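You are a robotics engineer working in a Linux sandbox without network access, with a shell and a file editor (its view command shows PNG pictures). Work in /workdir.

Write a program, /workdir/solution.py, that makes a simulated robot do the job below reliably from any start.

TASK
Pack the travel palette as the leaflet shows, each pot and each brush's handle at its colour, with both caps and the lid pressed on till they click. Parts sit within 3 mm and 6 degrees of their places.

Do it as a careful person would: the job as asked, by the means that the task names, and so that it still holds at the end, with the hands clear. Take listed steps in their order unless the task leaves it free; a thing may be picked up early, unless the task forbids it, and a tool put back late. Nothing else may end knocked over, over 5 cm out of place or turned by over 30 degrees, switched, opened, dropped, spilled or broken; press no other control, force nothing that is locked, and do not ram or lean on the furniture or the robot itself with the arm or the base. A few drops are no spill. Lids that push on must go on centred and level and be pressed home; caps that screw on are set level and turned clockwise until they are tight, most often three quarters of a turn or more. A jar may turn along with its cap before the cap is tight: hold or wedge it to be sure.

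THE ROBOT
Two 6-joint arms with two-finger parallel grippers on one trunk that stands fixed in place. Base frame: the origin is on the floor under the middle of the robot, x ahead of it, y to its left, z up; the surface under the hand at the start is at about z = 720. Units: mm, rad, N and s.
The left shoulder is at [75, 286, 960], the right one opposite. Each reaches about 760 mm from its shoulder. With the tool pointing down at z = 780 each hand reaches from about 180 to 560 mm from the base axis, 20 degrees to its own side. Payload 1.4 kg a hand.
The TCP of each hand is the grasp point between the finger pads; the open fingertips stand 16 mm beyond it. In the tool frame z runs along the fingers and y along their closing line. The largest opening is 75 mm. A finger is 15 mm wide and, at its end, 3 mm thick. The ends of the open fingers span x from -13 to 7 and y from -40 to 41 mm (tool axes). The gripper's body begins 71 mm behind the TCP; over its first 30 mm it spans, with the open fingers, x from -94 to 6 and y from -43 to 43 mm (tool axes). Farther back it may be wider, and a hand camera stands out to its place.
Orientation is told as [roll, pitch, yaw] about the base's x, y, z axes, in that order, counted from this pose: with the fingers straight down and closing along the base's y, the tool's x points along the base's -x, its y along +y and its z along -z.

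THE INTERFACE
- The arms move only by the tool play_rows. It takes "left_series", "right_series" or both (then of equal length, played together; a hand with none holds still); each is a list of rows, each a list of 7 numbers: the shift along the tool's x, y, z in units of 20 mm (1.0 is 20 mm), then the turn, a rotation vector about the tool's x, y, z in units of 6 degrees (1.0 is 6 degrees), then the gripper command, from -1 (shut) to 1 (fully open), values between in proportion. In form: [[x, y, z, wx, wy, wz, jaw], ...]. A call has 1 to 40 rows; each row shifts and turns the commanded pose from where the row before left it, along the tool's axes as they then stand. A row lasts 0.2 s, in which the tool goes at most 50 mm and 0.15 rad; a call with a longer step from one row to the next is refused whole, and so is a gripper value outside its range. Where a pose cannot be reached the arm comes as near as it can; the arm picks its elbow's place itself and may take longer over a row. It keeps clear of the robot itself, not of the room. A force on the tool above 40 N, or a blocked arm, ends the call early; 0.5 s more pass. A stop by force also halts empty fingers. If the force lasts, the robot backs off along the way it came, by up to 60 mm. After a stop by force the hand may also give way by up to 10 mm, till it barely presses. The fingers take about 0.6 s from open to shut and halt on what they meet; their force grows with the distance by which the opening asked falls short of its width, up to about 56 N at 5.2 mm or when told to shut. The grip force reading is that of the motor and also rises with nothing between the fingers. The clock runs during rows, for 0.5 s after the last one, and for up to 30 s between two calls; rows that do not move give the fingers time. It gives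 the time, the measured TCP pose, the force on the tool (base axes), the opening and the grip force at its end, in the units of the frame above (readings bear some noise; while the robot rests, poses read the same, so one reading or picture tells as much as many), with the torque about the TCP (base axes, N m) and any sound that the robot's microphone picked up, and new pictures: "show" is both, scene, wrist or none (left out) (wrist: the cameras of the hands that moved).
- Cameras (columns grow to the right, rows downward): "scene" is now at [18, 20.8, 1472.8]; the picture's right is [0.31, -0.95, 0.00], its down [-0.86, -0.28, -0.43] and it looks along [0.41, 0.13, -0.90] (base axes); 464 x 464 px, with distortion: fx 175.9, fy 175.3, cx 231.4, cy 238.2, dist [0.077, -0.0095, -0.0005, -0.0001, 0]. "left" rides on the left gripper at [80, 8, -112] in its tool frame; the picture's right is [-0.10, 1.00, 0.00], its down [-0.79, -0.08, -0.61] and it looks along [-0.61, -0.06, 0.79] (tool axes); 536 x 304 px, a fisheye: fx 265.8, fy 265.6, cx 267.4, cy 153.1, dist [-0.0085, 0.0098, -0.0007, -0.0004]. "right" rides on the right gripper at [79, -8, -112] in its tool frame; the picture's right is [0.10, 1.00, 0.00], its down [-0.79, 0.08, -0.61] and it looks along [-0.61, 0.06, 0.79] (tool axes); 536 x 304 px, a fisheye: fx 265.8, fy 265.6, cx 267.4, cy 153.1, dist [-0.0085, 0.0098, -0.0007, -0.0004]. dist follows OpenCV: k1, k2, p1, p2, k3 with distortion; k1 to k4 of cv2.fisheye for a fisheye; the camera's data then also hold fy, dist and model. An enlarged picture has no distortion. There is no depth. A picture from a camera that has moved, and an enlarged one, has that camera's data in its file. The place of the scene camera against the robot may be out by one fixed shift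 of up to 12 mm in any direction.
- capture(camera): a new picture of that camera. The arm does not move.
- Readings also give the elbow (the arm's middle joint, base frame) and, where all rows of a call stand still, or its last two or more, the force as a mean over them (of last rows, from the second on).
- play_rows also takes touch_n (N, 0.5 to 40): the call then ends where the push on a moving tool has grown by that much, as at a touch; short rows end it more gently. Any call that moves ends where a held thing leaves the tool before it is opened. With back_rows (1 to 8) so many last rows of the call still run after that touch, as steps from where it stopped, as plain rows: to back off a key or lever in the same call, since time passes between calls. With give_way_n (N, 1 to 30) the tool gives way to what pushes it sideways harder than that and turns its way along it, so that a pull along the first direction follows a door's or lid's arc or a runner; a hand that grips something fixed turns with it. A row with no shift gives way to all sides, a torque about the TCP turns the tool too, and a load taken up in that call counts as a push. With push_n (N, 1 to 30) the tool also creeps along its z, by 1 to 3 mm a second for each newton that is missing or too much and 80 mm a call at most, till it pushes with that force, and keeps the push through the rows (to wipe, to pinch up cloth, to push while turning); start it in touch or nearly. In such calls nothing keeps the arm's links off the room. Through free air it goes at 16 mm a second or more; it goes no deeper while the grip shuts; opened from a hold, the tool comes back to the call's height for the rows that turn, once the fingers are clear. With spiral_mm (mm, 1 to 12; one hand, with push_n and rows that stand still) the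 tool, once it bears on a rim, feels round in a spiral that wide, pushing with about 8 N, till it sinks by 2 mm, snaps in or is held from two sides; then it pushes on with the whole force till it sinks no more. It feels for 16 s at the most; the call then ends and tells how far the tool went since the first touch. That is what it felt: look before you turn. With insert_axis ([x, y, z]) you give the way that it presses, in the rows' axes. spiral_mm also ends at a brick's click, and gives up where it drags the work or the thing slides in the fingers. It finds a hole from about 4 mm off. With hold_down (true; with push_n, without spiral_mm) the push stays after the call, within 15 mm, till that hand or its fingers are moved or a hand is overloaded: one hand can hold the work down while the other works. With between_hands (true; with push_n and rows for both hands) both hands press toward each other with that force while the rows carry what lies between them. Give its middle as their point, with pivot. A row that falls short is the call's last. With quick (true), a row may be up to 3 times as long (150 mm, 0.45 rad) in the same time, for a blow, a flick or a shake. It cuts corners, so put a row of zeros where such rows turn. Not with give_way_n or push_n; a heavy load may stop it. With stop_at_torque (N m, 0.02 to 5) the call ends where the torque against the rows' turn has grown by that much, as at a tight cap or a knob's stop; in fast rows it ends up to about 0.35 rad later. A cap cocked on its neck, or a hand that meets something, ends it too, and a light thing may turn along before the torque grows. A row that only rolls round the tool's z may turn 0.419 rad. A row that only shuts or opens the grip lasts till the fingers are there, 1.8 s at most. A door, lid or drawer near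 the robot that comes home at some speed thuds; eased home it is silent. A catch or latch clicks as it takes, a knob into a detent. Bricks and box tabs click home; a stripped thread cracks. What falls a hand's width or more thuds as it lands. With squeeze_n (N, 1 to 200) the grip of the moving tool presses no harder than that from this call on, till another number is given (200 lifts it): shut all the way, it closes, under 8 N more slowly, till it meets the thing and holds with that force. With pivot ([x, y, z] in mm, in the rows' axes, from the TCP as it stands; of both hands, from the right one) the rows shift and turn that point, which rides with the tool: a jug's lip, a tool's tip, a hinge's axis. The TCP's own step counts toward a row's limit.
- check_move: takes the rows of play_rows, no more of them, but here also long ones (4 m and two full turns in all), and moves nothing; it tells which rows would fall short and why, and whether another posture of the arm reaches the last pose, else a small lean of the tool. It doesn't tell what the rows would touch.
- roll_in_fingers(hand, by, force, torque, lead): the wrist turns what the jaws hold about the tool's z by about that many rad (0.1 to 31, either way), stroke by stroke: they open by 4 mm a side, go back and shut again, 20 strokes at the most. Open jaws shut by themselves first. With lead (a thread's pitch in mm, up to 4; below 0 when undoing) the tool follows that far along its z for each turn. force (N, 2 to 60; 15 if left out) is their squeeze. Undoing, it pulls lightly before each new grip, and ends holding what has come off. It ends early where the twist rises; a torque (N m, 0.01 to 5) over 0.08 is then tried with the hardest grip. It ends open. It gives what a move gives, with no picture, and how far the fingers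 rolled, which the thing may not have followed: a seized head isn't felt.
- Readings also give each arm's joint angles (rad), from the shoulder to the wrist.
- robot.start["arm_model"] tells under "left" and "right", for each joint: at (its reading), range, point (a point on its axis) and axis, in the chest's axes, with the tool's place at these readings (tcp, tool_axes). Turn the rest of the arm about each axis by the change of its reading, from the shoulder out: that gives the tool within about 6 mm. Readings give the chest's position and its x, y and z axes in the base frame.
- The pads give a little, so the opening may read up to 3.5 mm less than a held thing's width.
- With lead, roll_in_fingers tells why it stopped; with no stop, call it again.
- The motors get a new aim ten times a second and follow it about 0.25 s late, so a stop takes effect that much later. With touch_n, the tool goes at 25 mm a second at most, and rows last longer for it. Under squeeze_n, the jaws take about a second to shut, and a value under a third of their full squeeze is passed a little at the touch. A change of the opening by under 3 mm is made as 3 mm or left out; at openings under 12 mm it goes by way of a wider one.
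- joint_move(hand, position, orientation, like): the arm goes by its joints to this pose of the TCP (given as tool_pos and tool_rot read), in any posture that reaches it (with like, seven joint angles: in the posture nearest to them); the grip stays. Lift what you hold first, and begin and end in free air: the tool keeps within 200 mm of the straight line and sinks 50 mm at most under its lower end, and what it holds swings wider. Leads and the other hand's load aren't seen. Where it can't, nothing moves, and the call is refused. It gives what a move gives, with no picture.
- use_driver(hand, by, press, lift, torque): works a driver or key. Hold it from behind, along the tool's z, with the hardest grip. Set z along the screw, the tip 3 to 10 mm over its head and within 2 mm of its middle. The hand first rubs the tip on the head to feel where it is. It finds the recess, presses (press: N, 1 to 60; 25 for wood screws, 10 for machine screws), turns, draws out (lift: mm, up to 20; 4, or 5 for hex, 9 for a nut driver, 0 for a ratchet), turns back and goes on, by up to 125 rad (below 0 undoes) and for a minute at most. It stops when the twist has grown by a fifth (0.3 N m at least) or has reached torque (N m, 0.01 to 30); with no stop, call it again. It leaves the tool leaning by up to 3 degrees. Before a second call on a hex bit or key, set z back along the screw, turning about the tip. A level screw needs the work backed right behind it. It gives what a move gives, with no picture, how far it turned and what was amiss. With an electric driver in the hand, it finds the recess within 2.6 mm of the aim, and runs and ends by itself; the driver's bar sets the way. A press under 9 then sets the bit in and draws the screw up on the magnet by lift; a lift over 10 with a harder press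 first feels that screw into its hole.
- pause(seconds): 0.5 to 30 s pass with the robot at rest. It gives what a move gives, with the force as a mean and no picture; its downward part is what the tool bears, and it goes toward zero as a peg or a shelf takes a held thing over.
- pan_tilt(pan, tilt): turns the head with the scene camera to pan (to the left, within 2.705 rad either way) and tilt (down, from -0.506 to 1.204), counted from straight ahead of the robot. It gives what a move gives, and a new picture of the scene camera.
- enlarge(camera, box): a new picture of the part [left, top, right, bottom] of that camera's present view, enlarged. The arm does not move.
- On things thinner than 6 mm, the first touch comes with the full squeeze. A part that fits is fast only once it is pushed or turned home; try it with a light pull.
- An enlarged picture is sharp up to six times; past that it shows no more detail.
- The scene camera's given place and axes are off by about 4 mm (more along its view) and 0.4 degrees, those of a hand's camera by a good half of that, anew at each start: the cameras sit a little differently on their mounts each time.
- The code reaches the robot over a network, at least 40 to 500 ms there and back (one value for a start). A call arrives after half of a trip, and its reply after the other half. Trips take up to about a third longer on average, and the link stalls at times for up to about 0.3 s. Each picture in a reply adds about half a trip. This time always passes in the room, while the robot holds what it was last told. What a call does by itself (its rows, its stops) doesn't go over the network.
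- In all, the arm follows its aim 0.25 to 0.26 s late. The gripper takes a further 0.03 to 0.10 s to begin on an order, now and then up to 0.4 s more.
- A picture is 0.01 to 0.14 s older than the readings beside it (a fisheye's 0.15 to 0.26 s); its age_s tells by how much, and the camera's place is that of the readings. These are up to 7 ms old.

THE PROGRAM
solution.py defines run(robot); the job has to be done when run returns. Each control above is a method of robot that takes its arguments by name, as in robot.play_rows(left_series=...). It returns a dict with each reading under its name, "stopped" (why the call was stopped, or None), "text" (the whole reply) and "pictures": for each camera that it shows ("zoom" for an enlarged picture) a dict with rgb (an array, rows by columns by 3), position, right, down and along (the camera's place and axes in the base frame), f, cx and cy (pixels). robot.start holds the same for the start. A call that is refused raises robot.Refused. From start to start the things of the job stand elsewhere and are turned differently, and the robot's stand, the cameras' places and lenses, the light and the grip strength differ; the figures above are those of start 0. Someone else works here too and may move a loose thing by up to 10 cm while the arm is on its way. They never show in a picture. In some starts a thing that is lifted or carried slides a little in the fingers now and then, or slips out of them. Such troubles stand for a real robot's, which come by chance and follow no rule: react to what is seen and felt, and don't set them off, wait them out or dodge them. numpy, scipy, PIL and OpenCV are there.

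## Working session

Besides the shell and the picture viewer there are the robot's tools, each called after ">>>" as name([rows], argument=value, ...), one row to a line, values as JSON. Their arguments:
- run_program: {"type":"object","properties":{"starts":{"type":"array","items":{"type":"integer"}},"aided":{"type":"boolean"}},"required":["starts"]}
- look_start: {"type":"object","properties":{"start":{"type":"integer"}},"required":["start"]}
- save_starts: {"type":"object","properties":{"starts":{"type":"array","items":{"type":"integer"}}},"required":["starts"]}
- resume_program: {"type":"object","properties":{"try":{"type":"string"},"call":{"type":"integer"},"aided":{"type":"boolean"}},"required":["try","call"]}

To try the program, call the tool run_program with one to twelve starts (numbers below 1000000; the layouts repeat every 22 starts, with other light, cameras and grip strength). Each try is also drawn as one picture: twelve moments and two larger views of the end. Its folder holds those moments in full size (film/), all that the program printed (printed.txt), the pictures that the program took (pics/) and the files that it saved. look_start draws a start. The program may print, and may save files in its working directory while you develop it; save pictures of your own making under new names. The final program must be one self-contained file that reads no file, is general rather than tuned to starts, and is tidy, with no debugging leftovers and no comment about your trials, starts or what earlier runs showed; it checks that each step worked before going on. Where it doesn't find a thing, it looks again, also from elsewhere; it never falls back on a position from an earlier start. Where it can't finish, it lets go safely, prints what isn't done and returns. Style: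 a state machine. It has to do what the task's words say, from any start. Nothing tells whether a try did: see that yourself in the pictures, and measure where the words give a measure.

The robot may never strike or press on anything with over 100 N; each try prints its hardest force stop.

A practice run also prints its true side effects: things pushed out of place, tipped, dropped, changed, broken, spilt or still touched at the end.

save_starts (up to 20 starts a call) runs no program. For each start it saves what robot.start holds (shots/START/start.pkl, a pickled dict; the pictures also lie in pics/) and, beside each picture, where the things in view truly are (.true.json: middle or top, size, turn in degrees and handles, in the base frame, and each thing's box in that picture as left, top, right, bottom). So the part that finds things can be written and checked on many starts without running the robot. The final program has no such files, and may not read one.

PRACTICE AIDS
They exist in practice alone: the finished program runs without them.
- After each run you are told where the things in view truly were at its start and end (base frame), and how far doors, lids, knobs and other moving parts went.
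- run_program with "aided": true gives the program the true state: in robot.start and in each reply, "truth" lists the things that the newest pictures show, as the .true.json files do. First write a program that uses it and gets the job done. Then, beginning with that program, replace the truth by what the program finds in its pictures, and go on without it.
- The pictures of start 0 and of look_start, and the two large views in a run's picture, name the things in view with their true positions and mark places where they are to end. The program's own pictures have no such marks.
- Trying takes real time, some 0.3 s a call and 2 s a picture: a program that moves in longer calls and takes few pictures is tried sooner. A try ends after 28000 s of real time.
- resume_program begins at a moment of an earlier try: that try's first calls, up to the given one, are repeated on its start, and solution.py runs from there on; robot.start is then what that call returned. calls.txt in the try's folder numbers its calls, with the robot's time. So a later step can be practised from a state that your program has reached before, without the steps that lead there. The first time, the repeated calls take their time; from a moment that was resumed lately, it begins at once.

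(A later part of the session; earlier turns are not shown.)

```bash
cd /workdir/dev/src; cat g_plan.py; cat ../z_debug.py
```

```text
# ---------------------------------------------------------------- planning

WIDTH = {"pot": 34.3, "cap": 34.6, "brush": 9.2, "lid": 13.3}
SQUEEZE = {"pot": 25, "cap": 25, "brush": 20, "lid": 45}
PLACING_LEAN = {"pot": 28 * DEG, "cap": 18 * DEG, "brush": 30 * DEG, "lid": 15 * DEG}
STEP_COST, NO_WAY, HOVER = 3.0, 1e3, 45.0


def opening_to_take(part):
    return WIDTH[part.kind] + (15 if part.kind != "lid" else 26)


def opening_to_leave(part):
    return WIDTH[part.kind] + (7 if part.kind != "brush" else 5)


def grips(part, raised):
    """Poses of the tool in the part's frame; a brush that is raised on ribs can be taken deeper."""
    def grip(R, point, depth):
        return Pose(point - R[:, 2] * depth, R)

    def over(tip_z, pitch, depth):
        """Takes an upright thing about its axis, the lowest of the fingertips at tip_z."""
        lift = (16 - depth) * np.cos(pitch) + 5.5 * abs(np.sin(pitch))
        return grip(tool_axes(0, pitch), Z * (tip_z + lift), depth)
    pitches = np.radians(np.arange(-30, 53, 5))
    if part.kind == "cap":
        return [over(2.5 - CAP_HALF, pitch * DEG, 11) for pitch in range(-65, 61, 5)]
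    if part.kind == "lid":
        return [over(2.5 - HANDLE_HALF[2], pitch, 9) for pitch in pitches]
    if part.kind == "brush":
        depth = 11 if raised else 14
        return [grip(swing(X, Z) @ tool_axes(yaw, pitch), Z * station, depth)
                for yaw in (0, np.pi) for pitch in pitches for station in (-20, -5)]
    upright = [over(15.5 - POT_HALF, pitch, 4 if pitch < 38 * DEG else 8) for pitch in pitches]
    lying = [grip(tool_axes(0, side * pitch * DEG), Z * 3, 7) for side in (1, -1) for pitch in range(55, 141, 5)]
    by_ends = [grip(turn(Y * side * np.pi / 2) @ tool_axes(yaw * DEG, pitch * DEG), Z * part.shape.z[[0, -1]].mean(), 10)
               for side in (1, -1) for yaw in (90, -90) for pitch in (-15, 0, 15, 25, 33, 40, 47)]
    return upright + lying + by_ends


def alike(part, pose):
    """All poses that put the part in the same place."""
    if part.kind == "brush":
        return [pose]
    if part.kind == "lid":
        return [pose, pose @ Pose(R=turn(Z * np.pi))]
    if abs(pose.axis[2]) < 0.5:
        across = unit(np.cross(Z, pose.axis))
        return [Pose(pose.p, np.c_[np.cross(y, pose.axis), y, pose.axis]) for y in (across, -across)]
    return [Pose(pose.p, swing(Z, pose.axis) @ turn(Z * spin)) for spin in np.radians(np.arange(0, 360, 12))]


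def aligned(part, pose, like):
    """Of the poses that put the part in the same place, the one that is turned most like another."""
    if part.kind == "lid":
        return min(alike(part, pose), key=lambda other: norm((other - like)[3:]))
    return Pose(pose.p, swing(like.axis, pose.axis) @ like.R)


def between_pads(part, pose):
    """A part's pose in the tool's frame once the closing pads have centred and squared it."""
    if part.kind == "lid":
        across = pose.R[:, 1] * np.sign(pose.R[1, 1])
    elif abs(pose.axis[1]) > 0.7:
        return pose
    else:
        across = unit(Y - pose.axis * pose.axis[1])
    return Pose(pose.p * [1, 0, 1], swing(across, Y) @ pose.R)


@dataclass
class Move:
    """One pick and place: the part's poses before and after, and the tool's pose in the part's frame."""
    arm: Arm
    grip: Pose
    source: Pose
    place: Pose
    final: bool
    opening: float


class Planner:
    """Finds the cheapest chain of moves that takes a part to its place."""

    def __init__(self, arms, ground, part, shunned):
        self.arms, self.ground, self.part, self.shunned = arms, ground, part, shunned
        self.grips = grips(part, part.pose.p[2] - ground.under(part.pose([0, 0, -12]), 10) > 9)

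    def costs(self, arm, p, R, opening):
        """What it costs to have the tool at these poses: for reach, lean and want of room."""
        cost = np.full(len(p), NO_WAY)
        index = np.flatnonzero((R[:, 2, 2] < -0.62) & (norm((p - 240 * R[:, :, 2] - arm.links.points[0])[:, :2], axis=1) < 590))
        points = p[index, None] + arm.outline(opening) @ R[index].transpose(0, 2, 1)
        room = {margin: (points[..., 2] - self.ground.under(points, margin)).min(1) for margin in (1, 3, 6, 10)}
        crowding = 2.5 * (room[3] < 1) + 0.8 * (room[6] < 1) + 0.3 * (room[10] < 1)
        index, crowding = index[room[1] > 0.5], crowding[room[1] > 0.5]
        if len(index):
            p, R = p[index], R[index]
            q, possible = arm.postures(p + HOVER * Z, R)
            low = arm.links.solve(p - arm.lasting_errors(q)[:, :3], arm.links.chain(q)[1], q, rounds=3)[0]
            shelf = np.minimum(arm.links.shelf_room(q), arm.links.shelf_room(low))
            slack = np.minimum(arm.links.slack(q), arm.links.slack(low))
            lean = np.arccos(np.clip(-R[:, 2, 2], -1, 1))
            total = (crowding + (lean / (28 * DEG)) ** 2 + 0.3 * (R[:, 2, 0] > 0.05) + 0.25 * q[:, 5] ** 2
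                     + 10 * np.clip(0.95 - q[:, 2], 0, 1) ** 2 + 12 * np.clip(0.3 - slack, 0, 1) ** 2
                     + 3 * np.clip(1 - shelf / 35, 0, 1))
            for other, pose in self.shunned:
                similar = (norm(p - pose.p, axis=1) < 25) & (np.sum(R * pose.R, axis=(1, 2)) > 2.9)
                total += 4 * (similar & (other is arm))
            cost[index] = np.where(possible & (slack > 0.05) & (shelf > 8), total, NO_WAY)
        return cost

    def table(self, arm, poses, opening, extra=0.0):
        """For each grip, the cheapest of these poses of the part: costs and poses."""
        R, p = np.array([pose.R for pose in poses])[:, None], np.array([pose.p for pose in poses])[:, None]
        tool_p = p + apply(R, np.array([grip.p for grip in self.grips]))
        tool_R = R @ np.array([grip.R for grip in self.grips])
        cost = self.costs(arm, tool_p.reshape(-1, 3), tool_R.reshape(-1, 3, 3), opening).reshape(len(poses), -1)
        cost += np.reshape(extra, (-1, 1))
        return cost.min(0), [poses[i] for i in cost.argmin(0)]

    def spots(self, count):
        """Free, flat spots on the board that are near to both arms."""
        grid = np.array(list(itertools.product(np.arange(-139, 140, 20), np.arange(-410, 200, 10), [0])), float)
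        points = self.ground.board(grid)
        points = points[self.ground.under(points, 24) < BOARD_Z + 1]
        reach = np.max([norm((points - arm.links.points[0])[:, :2], axis=1) for arm in self.arms], axis=0)
        chosen = []
        for point in points[np.argsort(reach + 60 * (self.ground.under(points, 55) > BOARD_Z + LIP + 2))]:
            if len(chosen) < count and all(norm(point - other) > 45 for other in chosen):
                chosen.append(point)
        return chosen

    def set_on(self, spot, R):
        return Pose(spot - Z * (self.part.shape.hull @ R[2]).min(), R)

    def stations(self, count):
        """Resting places on the way: the poses there, and (pose, cost) for each way to set the part down."""
        stations, toppled = [], self.part.pose.axis[2] < 0.5
        for spot in self.spots(count):
            upright = alike(self.part, self.set_on(spot, np.eye(3)))
            leans = (0, -8, 8, -16, 16) if toppled else (0, -12, 12, -24, 24) if leaning(self.part.pose) else (0,)
            stations.append((upright, [(self.set_on(spot, pose.R @ turn(Y * lean * DEG)), (lean / 10) ** 2)
                                       for pose in upright for lean in leans]))
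            for heading in np.radians(np.arange(0, 360, 30)) if toppled else ():
                lying = alike(self.part, self.set_on(spot, turn(Z * heading) @ swing(Z, X)))
                leans = (0,) if self.part.pose.axis[2] > -0.5 else (0, -10, 10)
                stations.append((lying, [(self.set_on(spot, pose.R @ turn(Y * lean * DEG)), (lean / 10) ** 2)
                                         for pose in lying for lean in leans]))
        return stations

    def first_move(self, goal, opening, spots=0):
        """The first move of the cheapest chain by way of so many spots, and the chain's cost."""
        part = self.part
        goals = alike(part, goal)
        if part.kind == "brush":
            goals = [aligned(part, goal, part.pose)]
        stations = [(alike(part, part.pose), []), *self.stations(spots), ([], [(pose, 0) for pose in goals])]
        steepness = np.array([angle_between((goals[0] @ grip).axis, -Z) for grip in self.grips]) / PLACING_LEAN[part.kind]
        best, first = np.full((len(stations),) * 2, NO_WAY), {}
        for arm in self.arms:
            leave = {i: self.table(arm, poses, opening_to_take(part) if i else opening)
                     for i, (poses, _) in enumerate(stations) if poses}
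            arrive = {j: self.table(arm, [way[0] for way in ways], opening_to_leave(part), [way[1] for way in ways])
                      for j, (_, ways) in enumerate(stations) if ways}
            for i, j in itertools.product(leave, arrive):
                final = j == len(stations) - 1
                total = leave[i][0] + arrive[j][0] + STEP_COST
                total += final * (np.minimum(steepness, 3) ** 4 + 12 * (i == 0 and leaning(part.pose)))
                k = total.argmin()
                if total[k] < best[i, j]:
                    best[i, j] = total[k]
                    first[i, j] = Move(arm, self.grips[k], leave[i][1][k], arrive[j][1][k], final, opening)
        rest = np.r_[np.full(len(stations) - 1, NO_WAY), 0]
        for _ in range(4):
            rest = np.minimum(rest, (best + rest).min(1))
        j = 1 + (best[0] + rest)[1:].argmin()
        return (first[0, j], rest[0]) if rest[0] < NO_WAY else (None, NO_WAY)

    def plan(self, goal):
        """The next move toward a goal, with the fingers less wide open where there is no other way; or None."""
        for opening in (opening_to_take(self.part), opening_to_leave(self.part)):
            move, cost = self.first_move(goal, opening)
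            for spots in () if self.part.slim else (2, 6):
                if cost > 2 * STEP_COST + (0.5 if spots == 2 else 14):
                    move, cost = self.first_move(goal, opening, spots)
            if move:
                return move




# ======== development wrapper
import pickle, time, traceback
np.set_printoptions(precision=1, suppress=True, linewidth=220)
_LOG = []
class _Spy:
    def __init__(s, robot): s._r = robot; s.start = robot.start; s.Refused = robot.Refused; s.n = 0; s.t = 0; s.truth = {}
    def __getattr__(s, name):
        f = getattr(s._r, name)
        def call(**k):
            s.n += 1
            try: r = f(**k)
            except s.Refused as e:
                _LOG.append((name, k, str(e))); raise
            c = dict(r); c['pictures'] = {a: {**b, 'rgb': int(b['rgb'].sum())} for a, b in (r.get('pictures') or {}).items()}
            _LOG.append((name, k, c)); s.t = r.get('time_s', s.t)
            s.truth.update({t['name']: t for t in r.get('truth') or []})
            odd = {a: b for a, b in r.items() if b and ('sound' in a or 'hear' in a or a == 'stopped')}
            if odd: print('   #%d' % s.n, odd)
            return r
        return call
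def _yp(P): return '%d/%d' % (np.degrees(np.arctan2(-P.R[0, 1], P.R[1, 1])), np.degrees(np.arcsin(-P.R[2, 0])))
def _d(v): return np.r_[v[:3], np.degrees(v[3:])]
def _wrap(name, after, cls=None):
    cls = cls or Packer; f = getattr(cls, name)
    def g(self, *a, **k):
        r = f(self, *a, **k); after(self, r, *a); return r
    g.__name__ = name; setattr(cls, name, g)
def _plan(P, r):
    m = P.move
    if m and P.part: print('#%d %.0fs PLAN %s %s %s>%s %s' % (P.robot.n, P.robot.t, P.part.name, m.arm.hand, _yp(m.source @ m.grip), _yp(m.place @ m.grip), 'final' if m.final else m.place.p))
_wrap('choose', _plan)
_wrap('survey', lambda P, r: print('#%d SURVEY tray' % P.robot.n, P.tray.p, 'lost', [p.name for p in P.parts if p.lost], 'packed', sum(p.packed for p in P.parts)))
_wrap('grasp', lambda P, r: print('  #%d grasp open %.1f' % (P.robot.n, P.arm.opening), 'REPLAN' if P.held is None else _d(P.held - P.move.grip.inv)))
_wrap('inspect', lambda P, r: print('  #%d inspect' % P.robot.n, int(r), 'held', _d(P.held - P.move.grip.inv), 'to go', _d(P.aim() - P.arm.tool), 'misfit %.1f' % P.misfit()))
_wrap('seek', lambda P, r: print('#%d SEEK' % P.robot.n, P.part.name, r.__name__))
_wrap('lift_again', lambda P, r: print('  #%d AGAIN' % P.robot.n, P.part.name))
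_wrap('set_tray', lambda P, r, a: print('  #%d TRAY' % P.robot.n, P.tray.p))
def _ver(P, r):
    p = P.part
    if P.move.final: print('  #%d VERIFY %s %s' % (P.robot.n, p.name, 'ok' if p.packed else 'NOT'), _d(p.pose - aligned(p, P.goal(p), p.pose)))
_wrap('verify', _ver)
_FIT = {}
_wrap('sight', lambda P, r, *a: _FIT.update(f=r))
_wrap('anchor', lambda P, r, *a: _FIT.update(a=r))
_tr = Packer.track
def _track(P, *a, **k):
    b = P.part.pose; r = _tr(P, *a, **k); f = _FIT['f']
    print('  #%d track' % P.robot.n, 'A%d' % _FIT['a'], *(('s%.2f c%.2f' % (f.support, f.colour), P.part.pose.p - (b.p if b else 0), 'z%.1f tilt%.0f' % (P.part.pose.p[2], np.degrees(angle_between(P.part.pose.axis, Z)))) if r else ('NONE',)))
    return r
Packer.track = _track
_l = Arm.lower
def _lower(s, h):
    b = s.tool; aim = PK.aim() if PK.held is not None else b; g = _l(s, h)
    print('  #%d lower from' % s.robot.n, (aim - b)[:2], 'to', _d(aim - s.tool)[[0, 1, 3, 4, 5]], 'gap %.1f F %.1f' % (g, s.push)); return g
Arm.lower = _lower
_pr = Arm.press
def _press(s):
    b = s.tool; r = _pr(s); print('  #%d press' % s.robot.n, r, _d(s.tool - b), 'F %.1f' % s.push); return r
Arm.press = _press
_SNAP = []
def _pp(P): return None if P is None else (P.p.copy(), P.R.copy())
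_lk = Arm.look
def _look(s, *a, **k):
    v = _lk(s, *a, **k); P = PK; m = P.move
    _SNAP.append(dict(n=s.robot.n, hand=s.hand, tool=_pp(s.tool), mount=_pp(s.mount), opening=s.opening, balance=s.balance, calibrated=s.calibrated, q=s.q, lash=s.lash, reading=_pp(s.reading),
        errors=s.errors.copy(), doubt=s.doubt.astype('f4'), parts=[(_pp(p.pose), p.packed, p.clicked, p.lost) for p in P.parts], part=P.parts.index(P.part) if P.part else None, held=_pp(P.held), tray=_pp(P.tray), board=_pp(P.board),
        move=m and (_pp(m.grip), _pp(m.source), _pp(m.place), m.final), where=[f.name for f in traceback.extract_stack()[-7:-1] if f.name not in ('g', '_track')], truth={a: dict(b) for a, b in s.robot.truth.items() if 'shirt' not in a}))
    return v
Arm.look = _look
def _main(P): P.run()
def run(robot):
    import sys, io
    global PK
    spy = _Spy(robot); t0 = time.process_time(); live = 'FAKE' not in globals(); out = sys.stdout
    if live: sys.stdout = io.StringIO()
    try:
        PK = Packer(spy); _main(PK)
        if live: PK.head.look(PK.tray, TRAY_AREA)
    except Exception: print('CRASH', traceback.format_exc())
    print('END calls %d time %.0f cpu %.0f packed %d' % (spy.n, spy.t, time.process_time() - t0, sum(p.packed for p in PK.parts)))
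    if live:
        text, sys.stdout = sys.stdout.getvalue(), out
        open('debug.txt', 'w').write(text); pickle.dump(_SNAP, open('snap.pkl', 'wb')); pickle.dump((dict(robot.start), _LOG), open('log.pkl', 'wb'))
        print('\n'.join([l[:110] for l in text.splitlines() if l[:5] in ('Troub', 'CRASH', 'END c', 'Not d') and 'dropped' not in l][-6:]))
def _off(P, p):
    t = P.robot.truth.get('travel palette lid' if p.kind == 'lid' else p.name); T = P.robot.truth.get('palette tray')
    if t is None or T is None or p.pose is None: return None
    return np.r_[P.tray.inv(p.pose.p) - Pose([*T['centre'][:2], 729], turn(Z * (T['yaw'] + 90) * DEG)).inv(np.array(t['centre'], float)) - Z * 16 * (p.kind == 'lid'), np.degrees(angle_between(p.pose.axis, Z)), t['tilt']]
def _sv(P, r):
    for p in P.parts:
        e = _off(P, p)
        if e is not None and not p.lost and (norm(e[:3]) > 7 or abs(e[3] - e[4]) > 14): print('  OFF', p.name, e)
_wrap('survey', _sv)
```

```bash
cd /workdir/dev/src; cat d_parts.py e_ground.py
```

```text
# ---------------------------------------------------------------- the parts

class Turned:
    """A body of revolution about z, given by rings (z, radius, paint above it, is a sharp edge)."""

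    def __init__(self, rings, bulk=()):
        self.z, self.r = (np.array([ring[i] for ring in rings], float) for i in (0, 1))
        self.paints = [ring[2] for ring in rings[:-1]]
        self.sharp = [i for i, ring in enumerate(rings) if ring[3]]
        self.normals = unit(np.c_[np.diff(self.z), -np.diff(self.r)])
        self.rings = np.array([circle(Z * z, r, around(20))[0] for z, r in zip(self.z, self.r)])
        self.hull = self.rings.reshape(-1, 3)
        self.radius = self.r.max()
        self.solids = [self.hull, *bulk]
        run = np.r_[0, np.cumsum(np.hypot(np.diff(self.z), np.diff(self.r)))]
        self.skin = np.vstack([circle(Z * np.interp(s, run, self.z), max(np.interp(s, run, self.r) - 1, 0), around(12))[0]
                               for s in np.linspace(0, run[-1], int(run[-1] / 4))])

    def hidden(self, points, eye):
        share = (self.z - points[:, 2:]) / (eye[2] - points[:, 2:] + 1e-9)
        crossing = points[:, None, :2] + share[..., None] * (eye - points)[:, None, :2]
        return ((share > 1e-6) & (share < 1) & (norm(crossing, axis=2) < self.r - 0.4)).any(1)

    def edges(self, pose, eye):
        eye, edges = pose.inv(eye), []
        facing, distance = np.arctan2(eye[1], eye[0]), norm(eye[:2])
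        for i in self.sharp:
            angles = facing + around(int(np.clip(3 * self.r[i], 14, 52)))
            points, tangents = circle(Z * self.z[i], self.r[i], angles)
            rays = unit(eye - points)
            rays = np.c_[rays[:, 0] * np.cos(angles) + rays[:, 1] * np.sin(angles), rays[:, 2]]
            seen = (rays @ self.normals[i - 1:i + 1].T > 0.15).any(1)
            edges.append((points[seen], tangents[seen]))
        for i in np.flatnonzero(np.diff(self.z) > 5) if distance > 1.5 * self.radius else ():
            for side in (1, -1):
                angle = np.array([facing + side * np.arccos(self.r[i] / distance)])
                ends = [circle(Z * self.z[k], self.r[k], angle)[0][0] for k in (i, i + 1)]
                edges.append(segment(*ends, int((self.z[i + 1] - self.z[i]) / 3)))
        points, tangents = joined(edges)
        seen = ~self.hidden(points, eye)
        return pose(points[seen]), tangents[seen] @ pose.R.T

    def patches(self, pose, eye):
        """Convex pieces (points, paint), the farthest first."""
        level = pose.inv(eye)[2]
        below = [i for i in range(len(self.paints)) if self.z[i] + self.z[i + 1] < 2 * level]
        above = [i for i in reversed(range(len(self.paints))) if i not in below]
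        return [(pose(self.rings[i:i + 2].reshape(-1, 3)), self.paints[i]) for i in above + below]


class Bar:
    """The lid's handle, along x; the clear shell under it hardly shows."""

    def __init__(self, half, paint):
        x, y, z = half
        box = np.array([-x, x, -y, y, -z, z])
        lines = [segment((-x + 2, j * y, k * z), (x - 2, j * y, k * z), 22) for j in (1, -1) for k in (1, -1)]
        lines += [segment((i * x, 1 - y, k * z), (i * x, y - 1, k * z), 7) for i in (1, -1) for k in (1, -1)]
        lines += [segment((i * x, j * y, 1 - z), (i * x, j * y, z - 1), 5) for i in (1, -1) for j in (1, -1)]
        self.edges = edge_model(lines, box[None])
        self.hull, self.paints, self.radius = corners_of(box), [paint], y
        self.solids = [self.hull, corners_of((*centred(LID_HALF), -LID_DROP, -z))]
        self.skin = joined(rectangle(*centred(np.array(LID_HALF) - 1), -LID_DROP, 40))[0]

    def patches(self, pose, eye):
        return [(pose(self.hull), self.paints[0])]


POT_HALF, CAP_HALF, CAP_RADIUS, LID_HALF = 18.25, 5.7, 17.55, (159.0, 111.5)
BRUSH_HALF, BRUSH_RADIUS, FERRULE = 97.5, 5.0, 45.0
LID_SHELL, HANDLE_HALF = 32.0, (39.6, 6.65, 8.0)
LID_DROP = LID_SHELL + HANDLE_HALF[2]


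def pot_shape(paint, capped):
    """A pot about the middle of its capped height."""
    rings = [(0, 0, "white", False), (0, 15.3, "white", True), (1.6, 16.9, "white", True),
             (5.0, 17.05, paint, paint != "white"), (21.55, 17.15, "white", paint != "white")]
    if capped:
        rings += [(25.1, CAP_RADIUS, paint, True), (36.2, CAP_RADIUS, paint, True), (36.5, 0, None, False)]
    else:
        rings += [(24.7, 17.1, "white", True), (26.0, 13.6, "white", False), (32.8, 13.65, "white", True),
                  (32.8, 12.2, paint, paint != "white"), (32.8, 0, None, False)]
    return Turned([(z - POT_HALF, *rest) for z, *rest in rings])


def cap_shape(paint):
    return Turned([(-CAP_HALF, 0, paint, False), (-CAP_HALF, CAP_RADIUS, paint, True),
                   (CAP_HALF - 0.3, CAP_RADIUS, paint, True), (CAP_HALF, 0, None, False)])


def brush_shape(paint):
    """A brush's handle and ferrule about the middle of the whole brush, bristles toward z."""
    rings = [(-BRUSH_HALF, 0, paint, False), (-BRUSH_HALF, 2.7, paint, True), (-55, 3.75, paint, False),
             (-20, 4.42, paint, False), (12, 4.95, paint, False),
             (FERRULE, 4.8, "brass", True), (54, 4.4, "brass", False), (54, 0, None, False)]
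    girth = 1.1 if paint == "orange" else 1.0
    return Turned([(z, girth * r, *rest) for z, r, *rest in rings], [corners_of((-5, 5, -9, 9, 54, BRUSH_HALF))])


@dataclass(eq=False)
class Part:
    name: str
    kind: str
    paint: str
    shape: object
    goal: Pose
    pose: Pose = None
    lost: bool = True
    packed: bool = False
    clicked: bool = False
    attempts: int = 0
    missed_at: list = field(default_factory=list)

    @property
    def slim(self):
        return self.kind in ("brush", "lid")

    @property
    def snaps(self):
        return self.kind in ("cap", "lid")


def leaflet_parts():
    """All parts in the leaflet's order, with their places in the tray's frame."""
    pots = {"red": "cadmium red", "green": "sap green", "black": "lamp black", "blue": "cobalt blue",
            "yellow": "lemon yellow", "orange": "raw sienna", "brown": "burnt sienna", "white": "titanium white"}
    brushes = {"black": "short flat", "purple": "fan blender", "orange": "sable"}
    open_pots = ("white", "blue")
    parts = [Part(name + " pot", "pot", paint, pot_shape(paint, paint not in open_pots), Pose(WELLS[paint] + Z * POT_HALF))
             for paint, name in pots.items()]
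    parts += [Part(paint + " pot cap", "cap", paint, cap_shape(paint), Pose(WELLS[paint] + Z * (2 * POT_HALF - CAP_HALF)))
              for paint in open_pots]
    parts += [Part(name + " brush", "brush", paint, brush_shape(paint), Pose([0, SLOTS[paint], NOTCH + BRUSH_RADIUS], swing(Z, X)))
              for paint, name in brushes.items()]
    lid = Part("lid", "lid", "azure", Bar(HANDLE_HALF, "azure"), Pose(Z * (LEDGE + LID_DROP), turn(Z * np.pi / 2)))
    return parts + [lid]


def match_colours(view, part, poses, slack, free):
    """Slides each pose across the view to where the part's colours match best; gives (quality, pose) pairs."""
    cell = 1.5 if not part.slim else 1.0
    middle, depth = view.project(poses[0].p), view.depth(poses[0].p)
    step, margin = cell * view.f / depth, int(slack / cell)
    outline = (view.project(np.vstack([pose(part.shape.hull) for pose in poses])) - middle) / step
    low = np.maximum(np.floor(outline.min(0)) - 3, -200).astype(int)
    high = np.minimum(np.ceil(outline.max(0)) + 3, 200).astype(int)
    grid = middle + step * np.stack(np.meshgrid(*(np.arange(a - margin, b + margin) for a, b in zip(low, high))), -1)
    usable = view.sample(free, grid).astype(np.float32)
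    paints = sorted(set(part.shape.paints))
    maps = {paint: view.sample(view.paint(paint), grid) for paint in paints}
    results = []
    for pose in poses:
        labels = np.zeros((high - low)[::-1], np.uint8)
        for points, paint in part.shape.patches(pose, view.pose.p):
            corners = ((view.project(points) - middle) / step - low).clip(-1e3, 1e3)
            cv2.fillConvexPoly(labels, cv2.convexHull((corners * 16).astype(np.int32)), paints.index(paint) + 1, shift=4)
        body = (labels > 0).astype(np.float32)
        surround = cv2.dilate(body, np.ones((5, 5))) - body
        total = -cv2.matchTemplate(maps[part.paint] * usable, surround, cv2.TM_CCORR)
        for i, paint in enumerate(paints):
            total += cv2.matchTemplate((2 * maps[paint] - 1) * usable, np.float32(labels == i + 1), cv2.TM_CCORR)
        total /= 0.8 * cv2.matchTemplate(usable, body, cv2.TM_CCORR) + 0.2 * body.sum() + 1
        row, column = np.unravel_index(total.argmax(), total.shape)
        shift = view.pose.R[:, :2] @ [column - margin, row - margin] * cell
        results.append((float(total.max()), pose.shifted(shift)))
    return sorted(results, key=lambda result: -result[0])


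def handle_end(view, part, pose):
    """By how much a brush lies farther along its axis than a pose has it: its end is the first edge across its handle."""
    eye, shifts = pose.inv(view.pose.p), np.arange(16, -16, -0.25)
    arc = circle(-Z * BRUSH_HALF, part.shape.r[1], np.arctan2(eye[1], eye[0]) + np.linspace(-0.7, 0.7, 9))[0]
    sides = pose((shifts + [[-0.8], [0.8]])[..., None, None] * Z + arc)
    before, after = view.sample(view.tones, view.project(sides))
    shown = view.shows(sides.reshape(-1, 3)).reshape(sides.shape[:3]).all((0, 2))
    change = np.sqrt(np.square(after - before).sum(2).mean(1)) * shown
    steps = np.flatnonzero(change > 12 + 0.2 * change.max())
    return shifts[steps[0] + change[steps[0]:][:8].argmax()] if len(steps) else 0.0


def fit_part(view, part, pose, prior, free, mean=None):
    """Fits a part's edges from a pose that is within about 2 mm across the view."""
    reach = float(np.clip(np.round(2.2 * view.f / view.depth(pose.p)), 2, 7))
    if part.kind == "brush":
        along = np.r_[pose.axis, 0, 0, 0]
        prior = prior + 1e3 * np.outer(along, along)
    fit = fit_edges(view, part.shape.edges, pose, prior, (reach, (reach + 2) // 2, 2, 2), free, mean)
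    if part.kind == "brush":
        shift = fit.pose.axis * handle_end(view, part, fit.pose)
        mean = (mean or pose).shifted(shift)
        fit = fit_edges(view, part.shape.edges, fit.pose.shifted(shift), prior, (2, 2), free, mean)
    fit.colour = match_colours(view, part, [fit.pose], 0, free)[0][0]
    return fit


def fit_resting(view, part, pose, ground, free):
    """Fits a part that isn't held. A brush is too thin to show how far off it is, so the ground tells that."""
    if part.kind != "brush":
        give = 0.1 if leaning(pose) else 0.03
        fit = fit_part(view, part, pose, spread(4, [give, give, 0.15]), free)
        fit.rare = part.kind == "pot" and (leaning(fit.pose) or fit.pose.axis[2] < -0.5)
        return fit
    for _ in range(2):
        fit = fit_part(view, part, ground.rested(part, pose, view.pose.p), spread([4, 4, 0.01], [1e-4, 1e-4, 0.1]), free)
        pose = fit.pose
    return fit


def tipped(tilts, count):
    """Upright, and tipped by each of these angles (degrees) in so many directions."""
    return turn(np.vstack([0 * Z] + [circle(0 * Z, tilt * DEG, around(count))[0] for tilt in tilts]))


def leaning(pose):
    return 0.17 < abs(pose.axis[2]) < 0.985


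def squared(pose):
    """The pose with its axis made plumb or level, whichever is nearer."""
    axis = unit(pose.axis * ([0, 0, 1] if abs(pose.axis[2]) > 0.5 else [1, 1, 0]))
    return Pose(pose.p, swing(pose.axis, axis) @ pose.R)


def rough_places(view, part, ground, free):
    """Lists of poses, one list for each patch of the part's colour that may be the part."""
    cell = 1.5 if part.slim else 3.0
    height = {"pot": 20, "cap": 8, "brush": 19, "lid": LID_DROP}[part.kind]
    x0, x1, y0, y1 = WORK_AREA
    plane = ground.board(np.stack(np.meshgrid(np.arange(x0, x1, cell), np.arange(y0, y1, cell), [height]), -1)[:, :, 0])
    pixels = view.project(plane)
    flat = view.sample(view.paint(part.paint) * free, pixels) * (view.depth(plane) > 20)
    if not part.slim:
        flat = cv2.morphologyEx(flat, cv2.MORPH_TOPHAT, np.ones((23, 23)))
        blob = cv2.GaussianBlur(flat, (0, 0), 3) - 0.7 * cv2.blur(flat, (25, 25))
        peaks = np.argwhere((blob == cv2.dilate(blob, np.ones((9, 9)))) & (blob > 0.12))
        peaks = sorted(peaks, key=lambda peak: -blob[tuple(peak)])[:8]
        return [ground.stances(part, plane[tuple(peak)], 9) for peak in peaks]
    count, labels = cv2.connectedComponents(cv2.morphologyEx(np.uint8(flat > 0.5), cv2.MORPH_CLOSE, np.ones((3, 3))))
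    places = []
    for label in np.flatnonzero(np.bincount(labels.ravel())[1:] > 120) + 1:
        points = plane[labels == label]
        variances, axes = np.linalg.eigh(np.cov(points.T))
        length, width = np.sqrt(12 * variances[:0:-1])
        if part.kind == "brush" and 70 < length < 190 and width < 25:
            places += [[Pose(points.mean(0) + 22 * along, swing(Z, along))] for along in (axes[:, 2], -axes[:, 2])]
        elif part.kind == "lid" and 55 < length < 125 and width < 40:
            yaw = np.arctan2(axes[1, 2], axes[0, 2])
            places.append([Pose(points.mean(0), turn(Z * (yaw + a * DEG))) for a in range(-8, 9, 2)])
    return places


def best_stances(view, part, poses, ground, free, slack):
    """Fits the poses that suit both the ground and the colours in the view; gives fits, the best first."""
    poses = [ground.rested(part, pose, view.pose.p) for pose in poses]
    matches = match_colours(view, part, poses, slack, free)[:4 if part.slim else 7]
    fits = [fit_resting(view, part, ground.rested(part, pose, view.pose.p), ground, free)
            for quality, pose in matches if quality > 0]
    return sorted(fits, key=lambda fit: -fit.merit)


def search_part(view, part, ground, free):
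    """Looks for a part all over the work area; gives one fit for each likely place, the best first."""
    fits = []
    for poses in rough_places(view, part, ground, free):
        fits += best_stances(view, part, poses, ground, free, 25 if part.kind == "brush" else 13)[:1]
    for fit in fits:
        fit.colour -= 0.25 * sum(norm(fit.pose.p - point) < 15 for point in part.missed_at)
    return sorted(fits, key=lambda fit: -fit.score)


# ---------------------------------------------------------------- heights

class Ground:
    """A map of heights in the world, on a millimetre grid in the board's frame."""
    LOW, SIZE = np.array([-330, -660]), (760, 1320)

    def __init__(self, board, heights):
        self.board, self.heights, self.grown = board, heights, {}

    @classmethod
    def bare(cls, board, tray):
        """The table, the board, the leaflet, the brush rests and the empty tray."""
        ground = cls(board, np.full(cls.SIZE, TABLE_Z, np.float32))
        ground.fill(board, *centred(BOARD_HALF), 0)
        for x in range(*LEAFLET[:2]):
            ground.fill(board, x, x + 1, *LEAFLET[2:], TABLE_Z - BOARD_Z + (x - LEAFLET[0]) * LEAFLET_SLOPE)
        for x in REST_X:
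            ground.fill(board, x - RIB_HALF, x + RIB_HALF, *REST_Y, RIB_TOP + 1)
            for y in REST_SLOTS:
                ground.fill(board, x - RIB_HALF, x + RIB_HALF, y - 6, y + 6, NOTCH + 1)
        ground.fill(tray, -LIP_INNER[0], LIP_INNER[0], DIVIDER[0], LIP_INNER[1], DECK)
        ground.fill(tray, -LIP_INNER[0], LIP_INNER[0], -LIP_INNER[1], DIVIDER[0], BAY_FLOOR)
        ground.fill(tray, *MIXING, MIXING_FLOOR)
        for well in WELLS.values():
            ground.draw(ground.heights, tray(circle(well, 19, around(32))[0]), BOARD_Z + WELL_FLOOR)
        for box in sorted(TRAY_WALLS, key=lambda box: box[5]):
            ground.fill(tray, *box[:4], box[5])
        return ground

    def cells(self, points):
        index = np.round(self.board.inv(points)[..., :2] - self.LOW).astype(int)
        return np.clip(index[..., 0], 0, self.SIZE[0] - 1), np.clip(index[..., 1], 0, self.SIZE[1] - 1)

    def draw(self, heights, points, z):
        return cv2.fillConvexPoly(heights, cv2.convexHull(np.int32(np.c_[self.cells(points)][:, ::-1])), float(z))

    def fill(self, frame, x0, x1, y0, y1, z):
        self.draw(self.heights, frame(corners_of((x0, x1, y0, y1, 0, 0))), BOARD_Z + z)

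    def with_parts(self, parts):
        heights = self.heights.copy()
        for part in parts:
            for points in map(part.pose, part.shape.solids):
                np.maximum(heights, self.draw(np.zeros_like(heights), points, points[:, 2].max()), out=heights)
        return Ground(self.board, heights)

    def under(self, points, margin=0):
        """The greatest height within a margin of each point."""
        if margin not in self.grown:
            disc = cv2.getStructuringElement(cv2.MORPH_ELLIPSE, (2 * margin + 1,) * 2)
            self.grown[margin] = cv2.dilate(self.heights, disc)
        return self.grown[margin][self.cells(points)]

    def uneven(self, point):
        return np.ptp(self.under(circle(point, 24, around(48))[0])) > 4

    def stances(self, part, point, doubt):
        """The ways in which a pot or cap may stand, lean or lie near a point."""
        if part.kind == "pot":
            ways = [*tipped([90], 16), turn(X * np.pi)] + [*tipped((22, 45, 68, 115), 12)[1:]] * int(self.uneven(point))
            return [Pose(point, R) for R in ways]
        ways = tipped((16, 22, 28), 16)
        skin = part.shape.skin @ ways.transpose(0, 2, 1)
        places = np.vstack([circle(point, reach, around(8))[0] for reach in (0, doubt / 2, doubt)])
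        heights = (self.under(places[:, None, None] + skin) - skin[..., 2]).max(2)
        return [Pose(point, ways[lowest]) for lowest in np.unique(heights.argmin(1))]

    def seat_levels(self, part, places, R):
        """For a level part at each of these places, the heights at which it may rest."""
        if part.kind == "lid":
            floors = np.percentile(self.under(places[:, None] + part.shape.skin @ R.T), [50, 90], axis=1).T
        else:
            floors = self.under(places[:, None] + circle(0 * Z, 5, around(6))[0])
        return floors + (LID_DROP if part.kind == "lid" else -(part.shape.hull @ R[2]).min())

    def seated(self, part, pose):
        """The nearest pose in which a part rests level on the ground, or None if it seems to hover."""
        pose = squared(pose)
        rise = min(self.seat_levels(part, pose.p[None], pose.R)[0] - pose.p[2], key=abs)
        return pose.shifted(Z * rise) if abs(rise) < 14 else None

    def laid(self, pose):
        """How a brush comes to lie over a line: on the two highest supports, one on each side of its middle."""
        along, reach = unit(pose.axis * [1, 1, 0]), np.arange(1, BRUSH_HALF - 3)
        middles = pose.p + np.outer([-3, 0, 3], np.cross(Z, along))[:, None]
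        ahead, behind = (self.under(middles + side * np.outer(reach, along)).min(0) for side in (1, -1))
        slopes = (ahead - behind[:, None]) / (reach + reach[:, None])
        heights = ahead - slopes * reach + BRUSH_RADIUS
        axis = unit(along + Z * slopes.flat[heights.argmax()])
        return Pose([*pose.p[:2], heights.max()], swing(pose.axis, axis) @ pose.R)

    def rested(self, part, pose, eye):
        """Slides a part along the line of sight to where it rests on the ground."""
        if part.kind == "brush":
            levels = np.arange(TABLE_Z, BOARD_Z + 50, 2)
            places = eye + np.outer((levels - eye[2]) / (pose.p[2] - eye[2]), pose.p - eye)
            poses = [self.laid(Pose(place, pose.R)) for place in places]
            heights = np.array([laid.p[2] for laid in poses])
            laid = poses[np.argmin(np.abs(heights - levels) + 0.1 * np.abs(heights - pose.p[2]))]
            return Pose(eye + (pose.p - eye) * (laid.p[2] - eye[2]) / (pose.p[2] - eye[2]), laid.R)
        skin = part.shape.skin @ pose.R.T
        skin = skin[skin[:, 2] < skin[:, 2].min() + 16] * (1 if part.slim or leaning(pose) else [0.8, 0.8, 1])
        levels = np.arange(TABLE_Z, BOARD_Z + 45) - (np.vstack(part.shape.solids) @ pose.R[2]).min()
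        places = eye + np.outer((levels - eye[2]) / (pose.p[2] - eye[2]), pose.p - eye)
        points = places[:, None] + skin
        clear = (points[..., 2] > self.under(points) - 0.6).all(1)
        level = clear & (np.abs(self.seat_levels(part, places, pose.R) - levels[:, None]) < 0.7).any(1)
        if level.any() and not leaning(pose):
            return Pose(places[level][np.abs(levels[level] - pose.p[2]).argmin()], pose.R)
        return Pose(places[np.argmax(clear)], pose.R)
```

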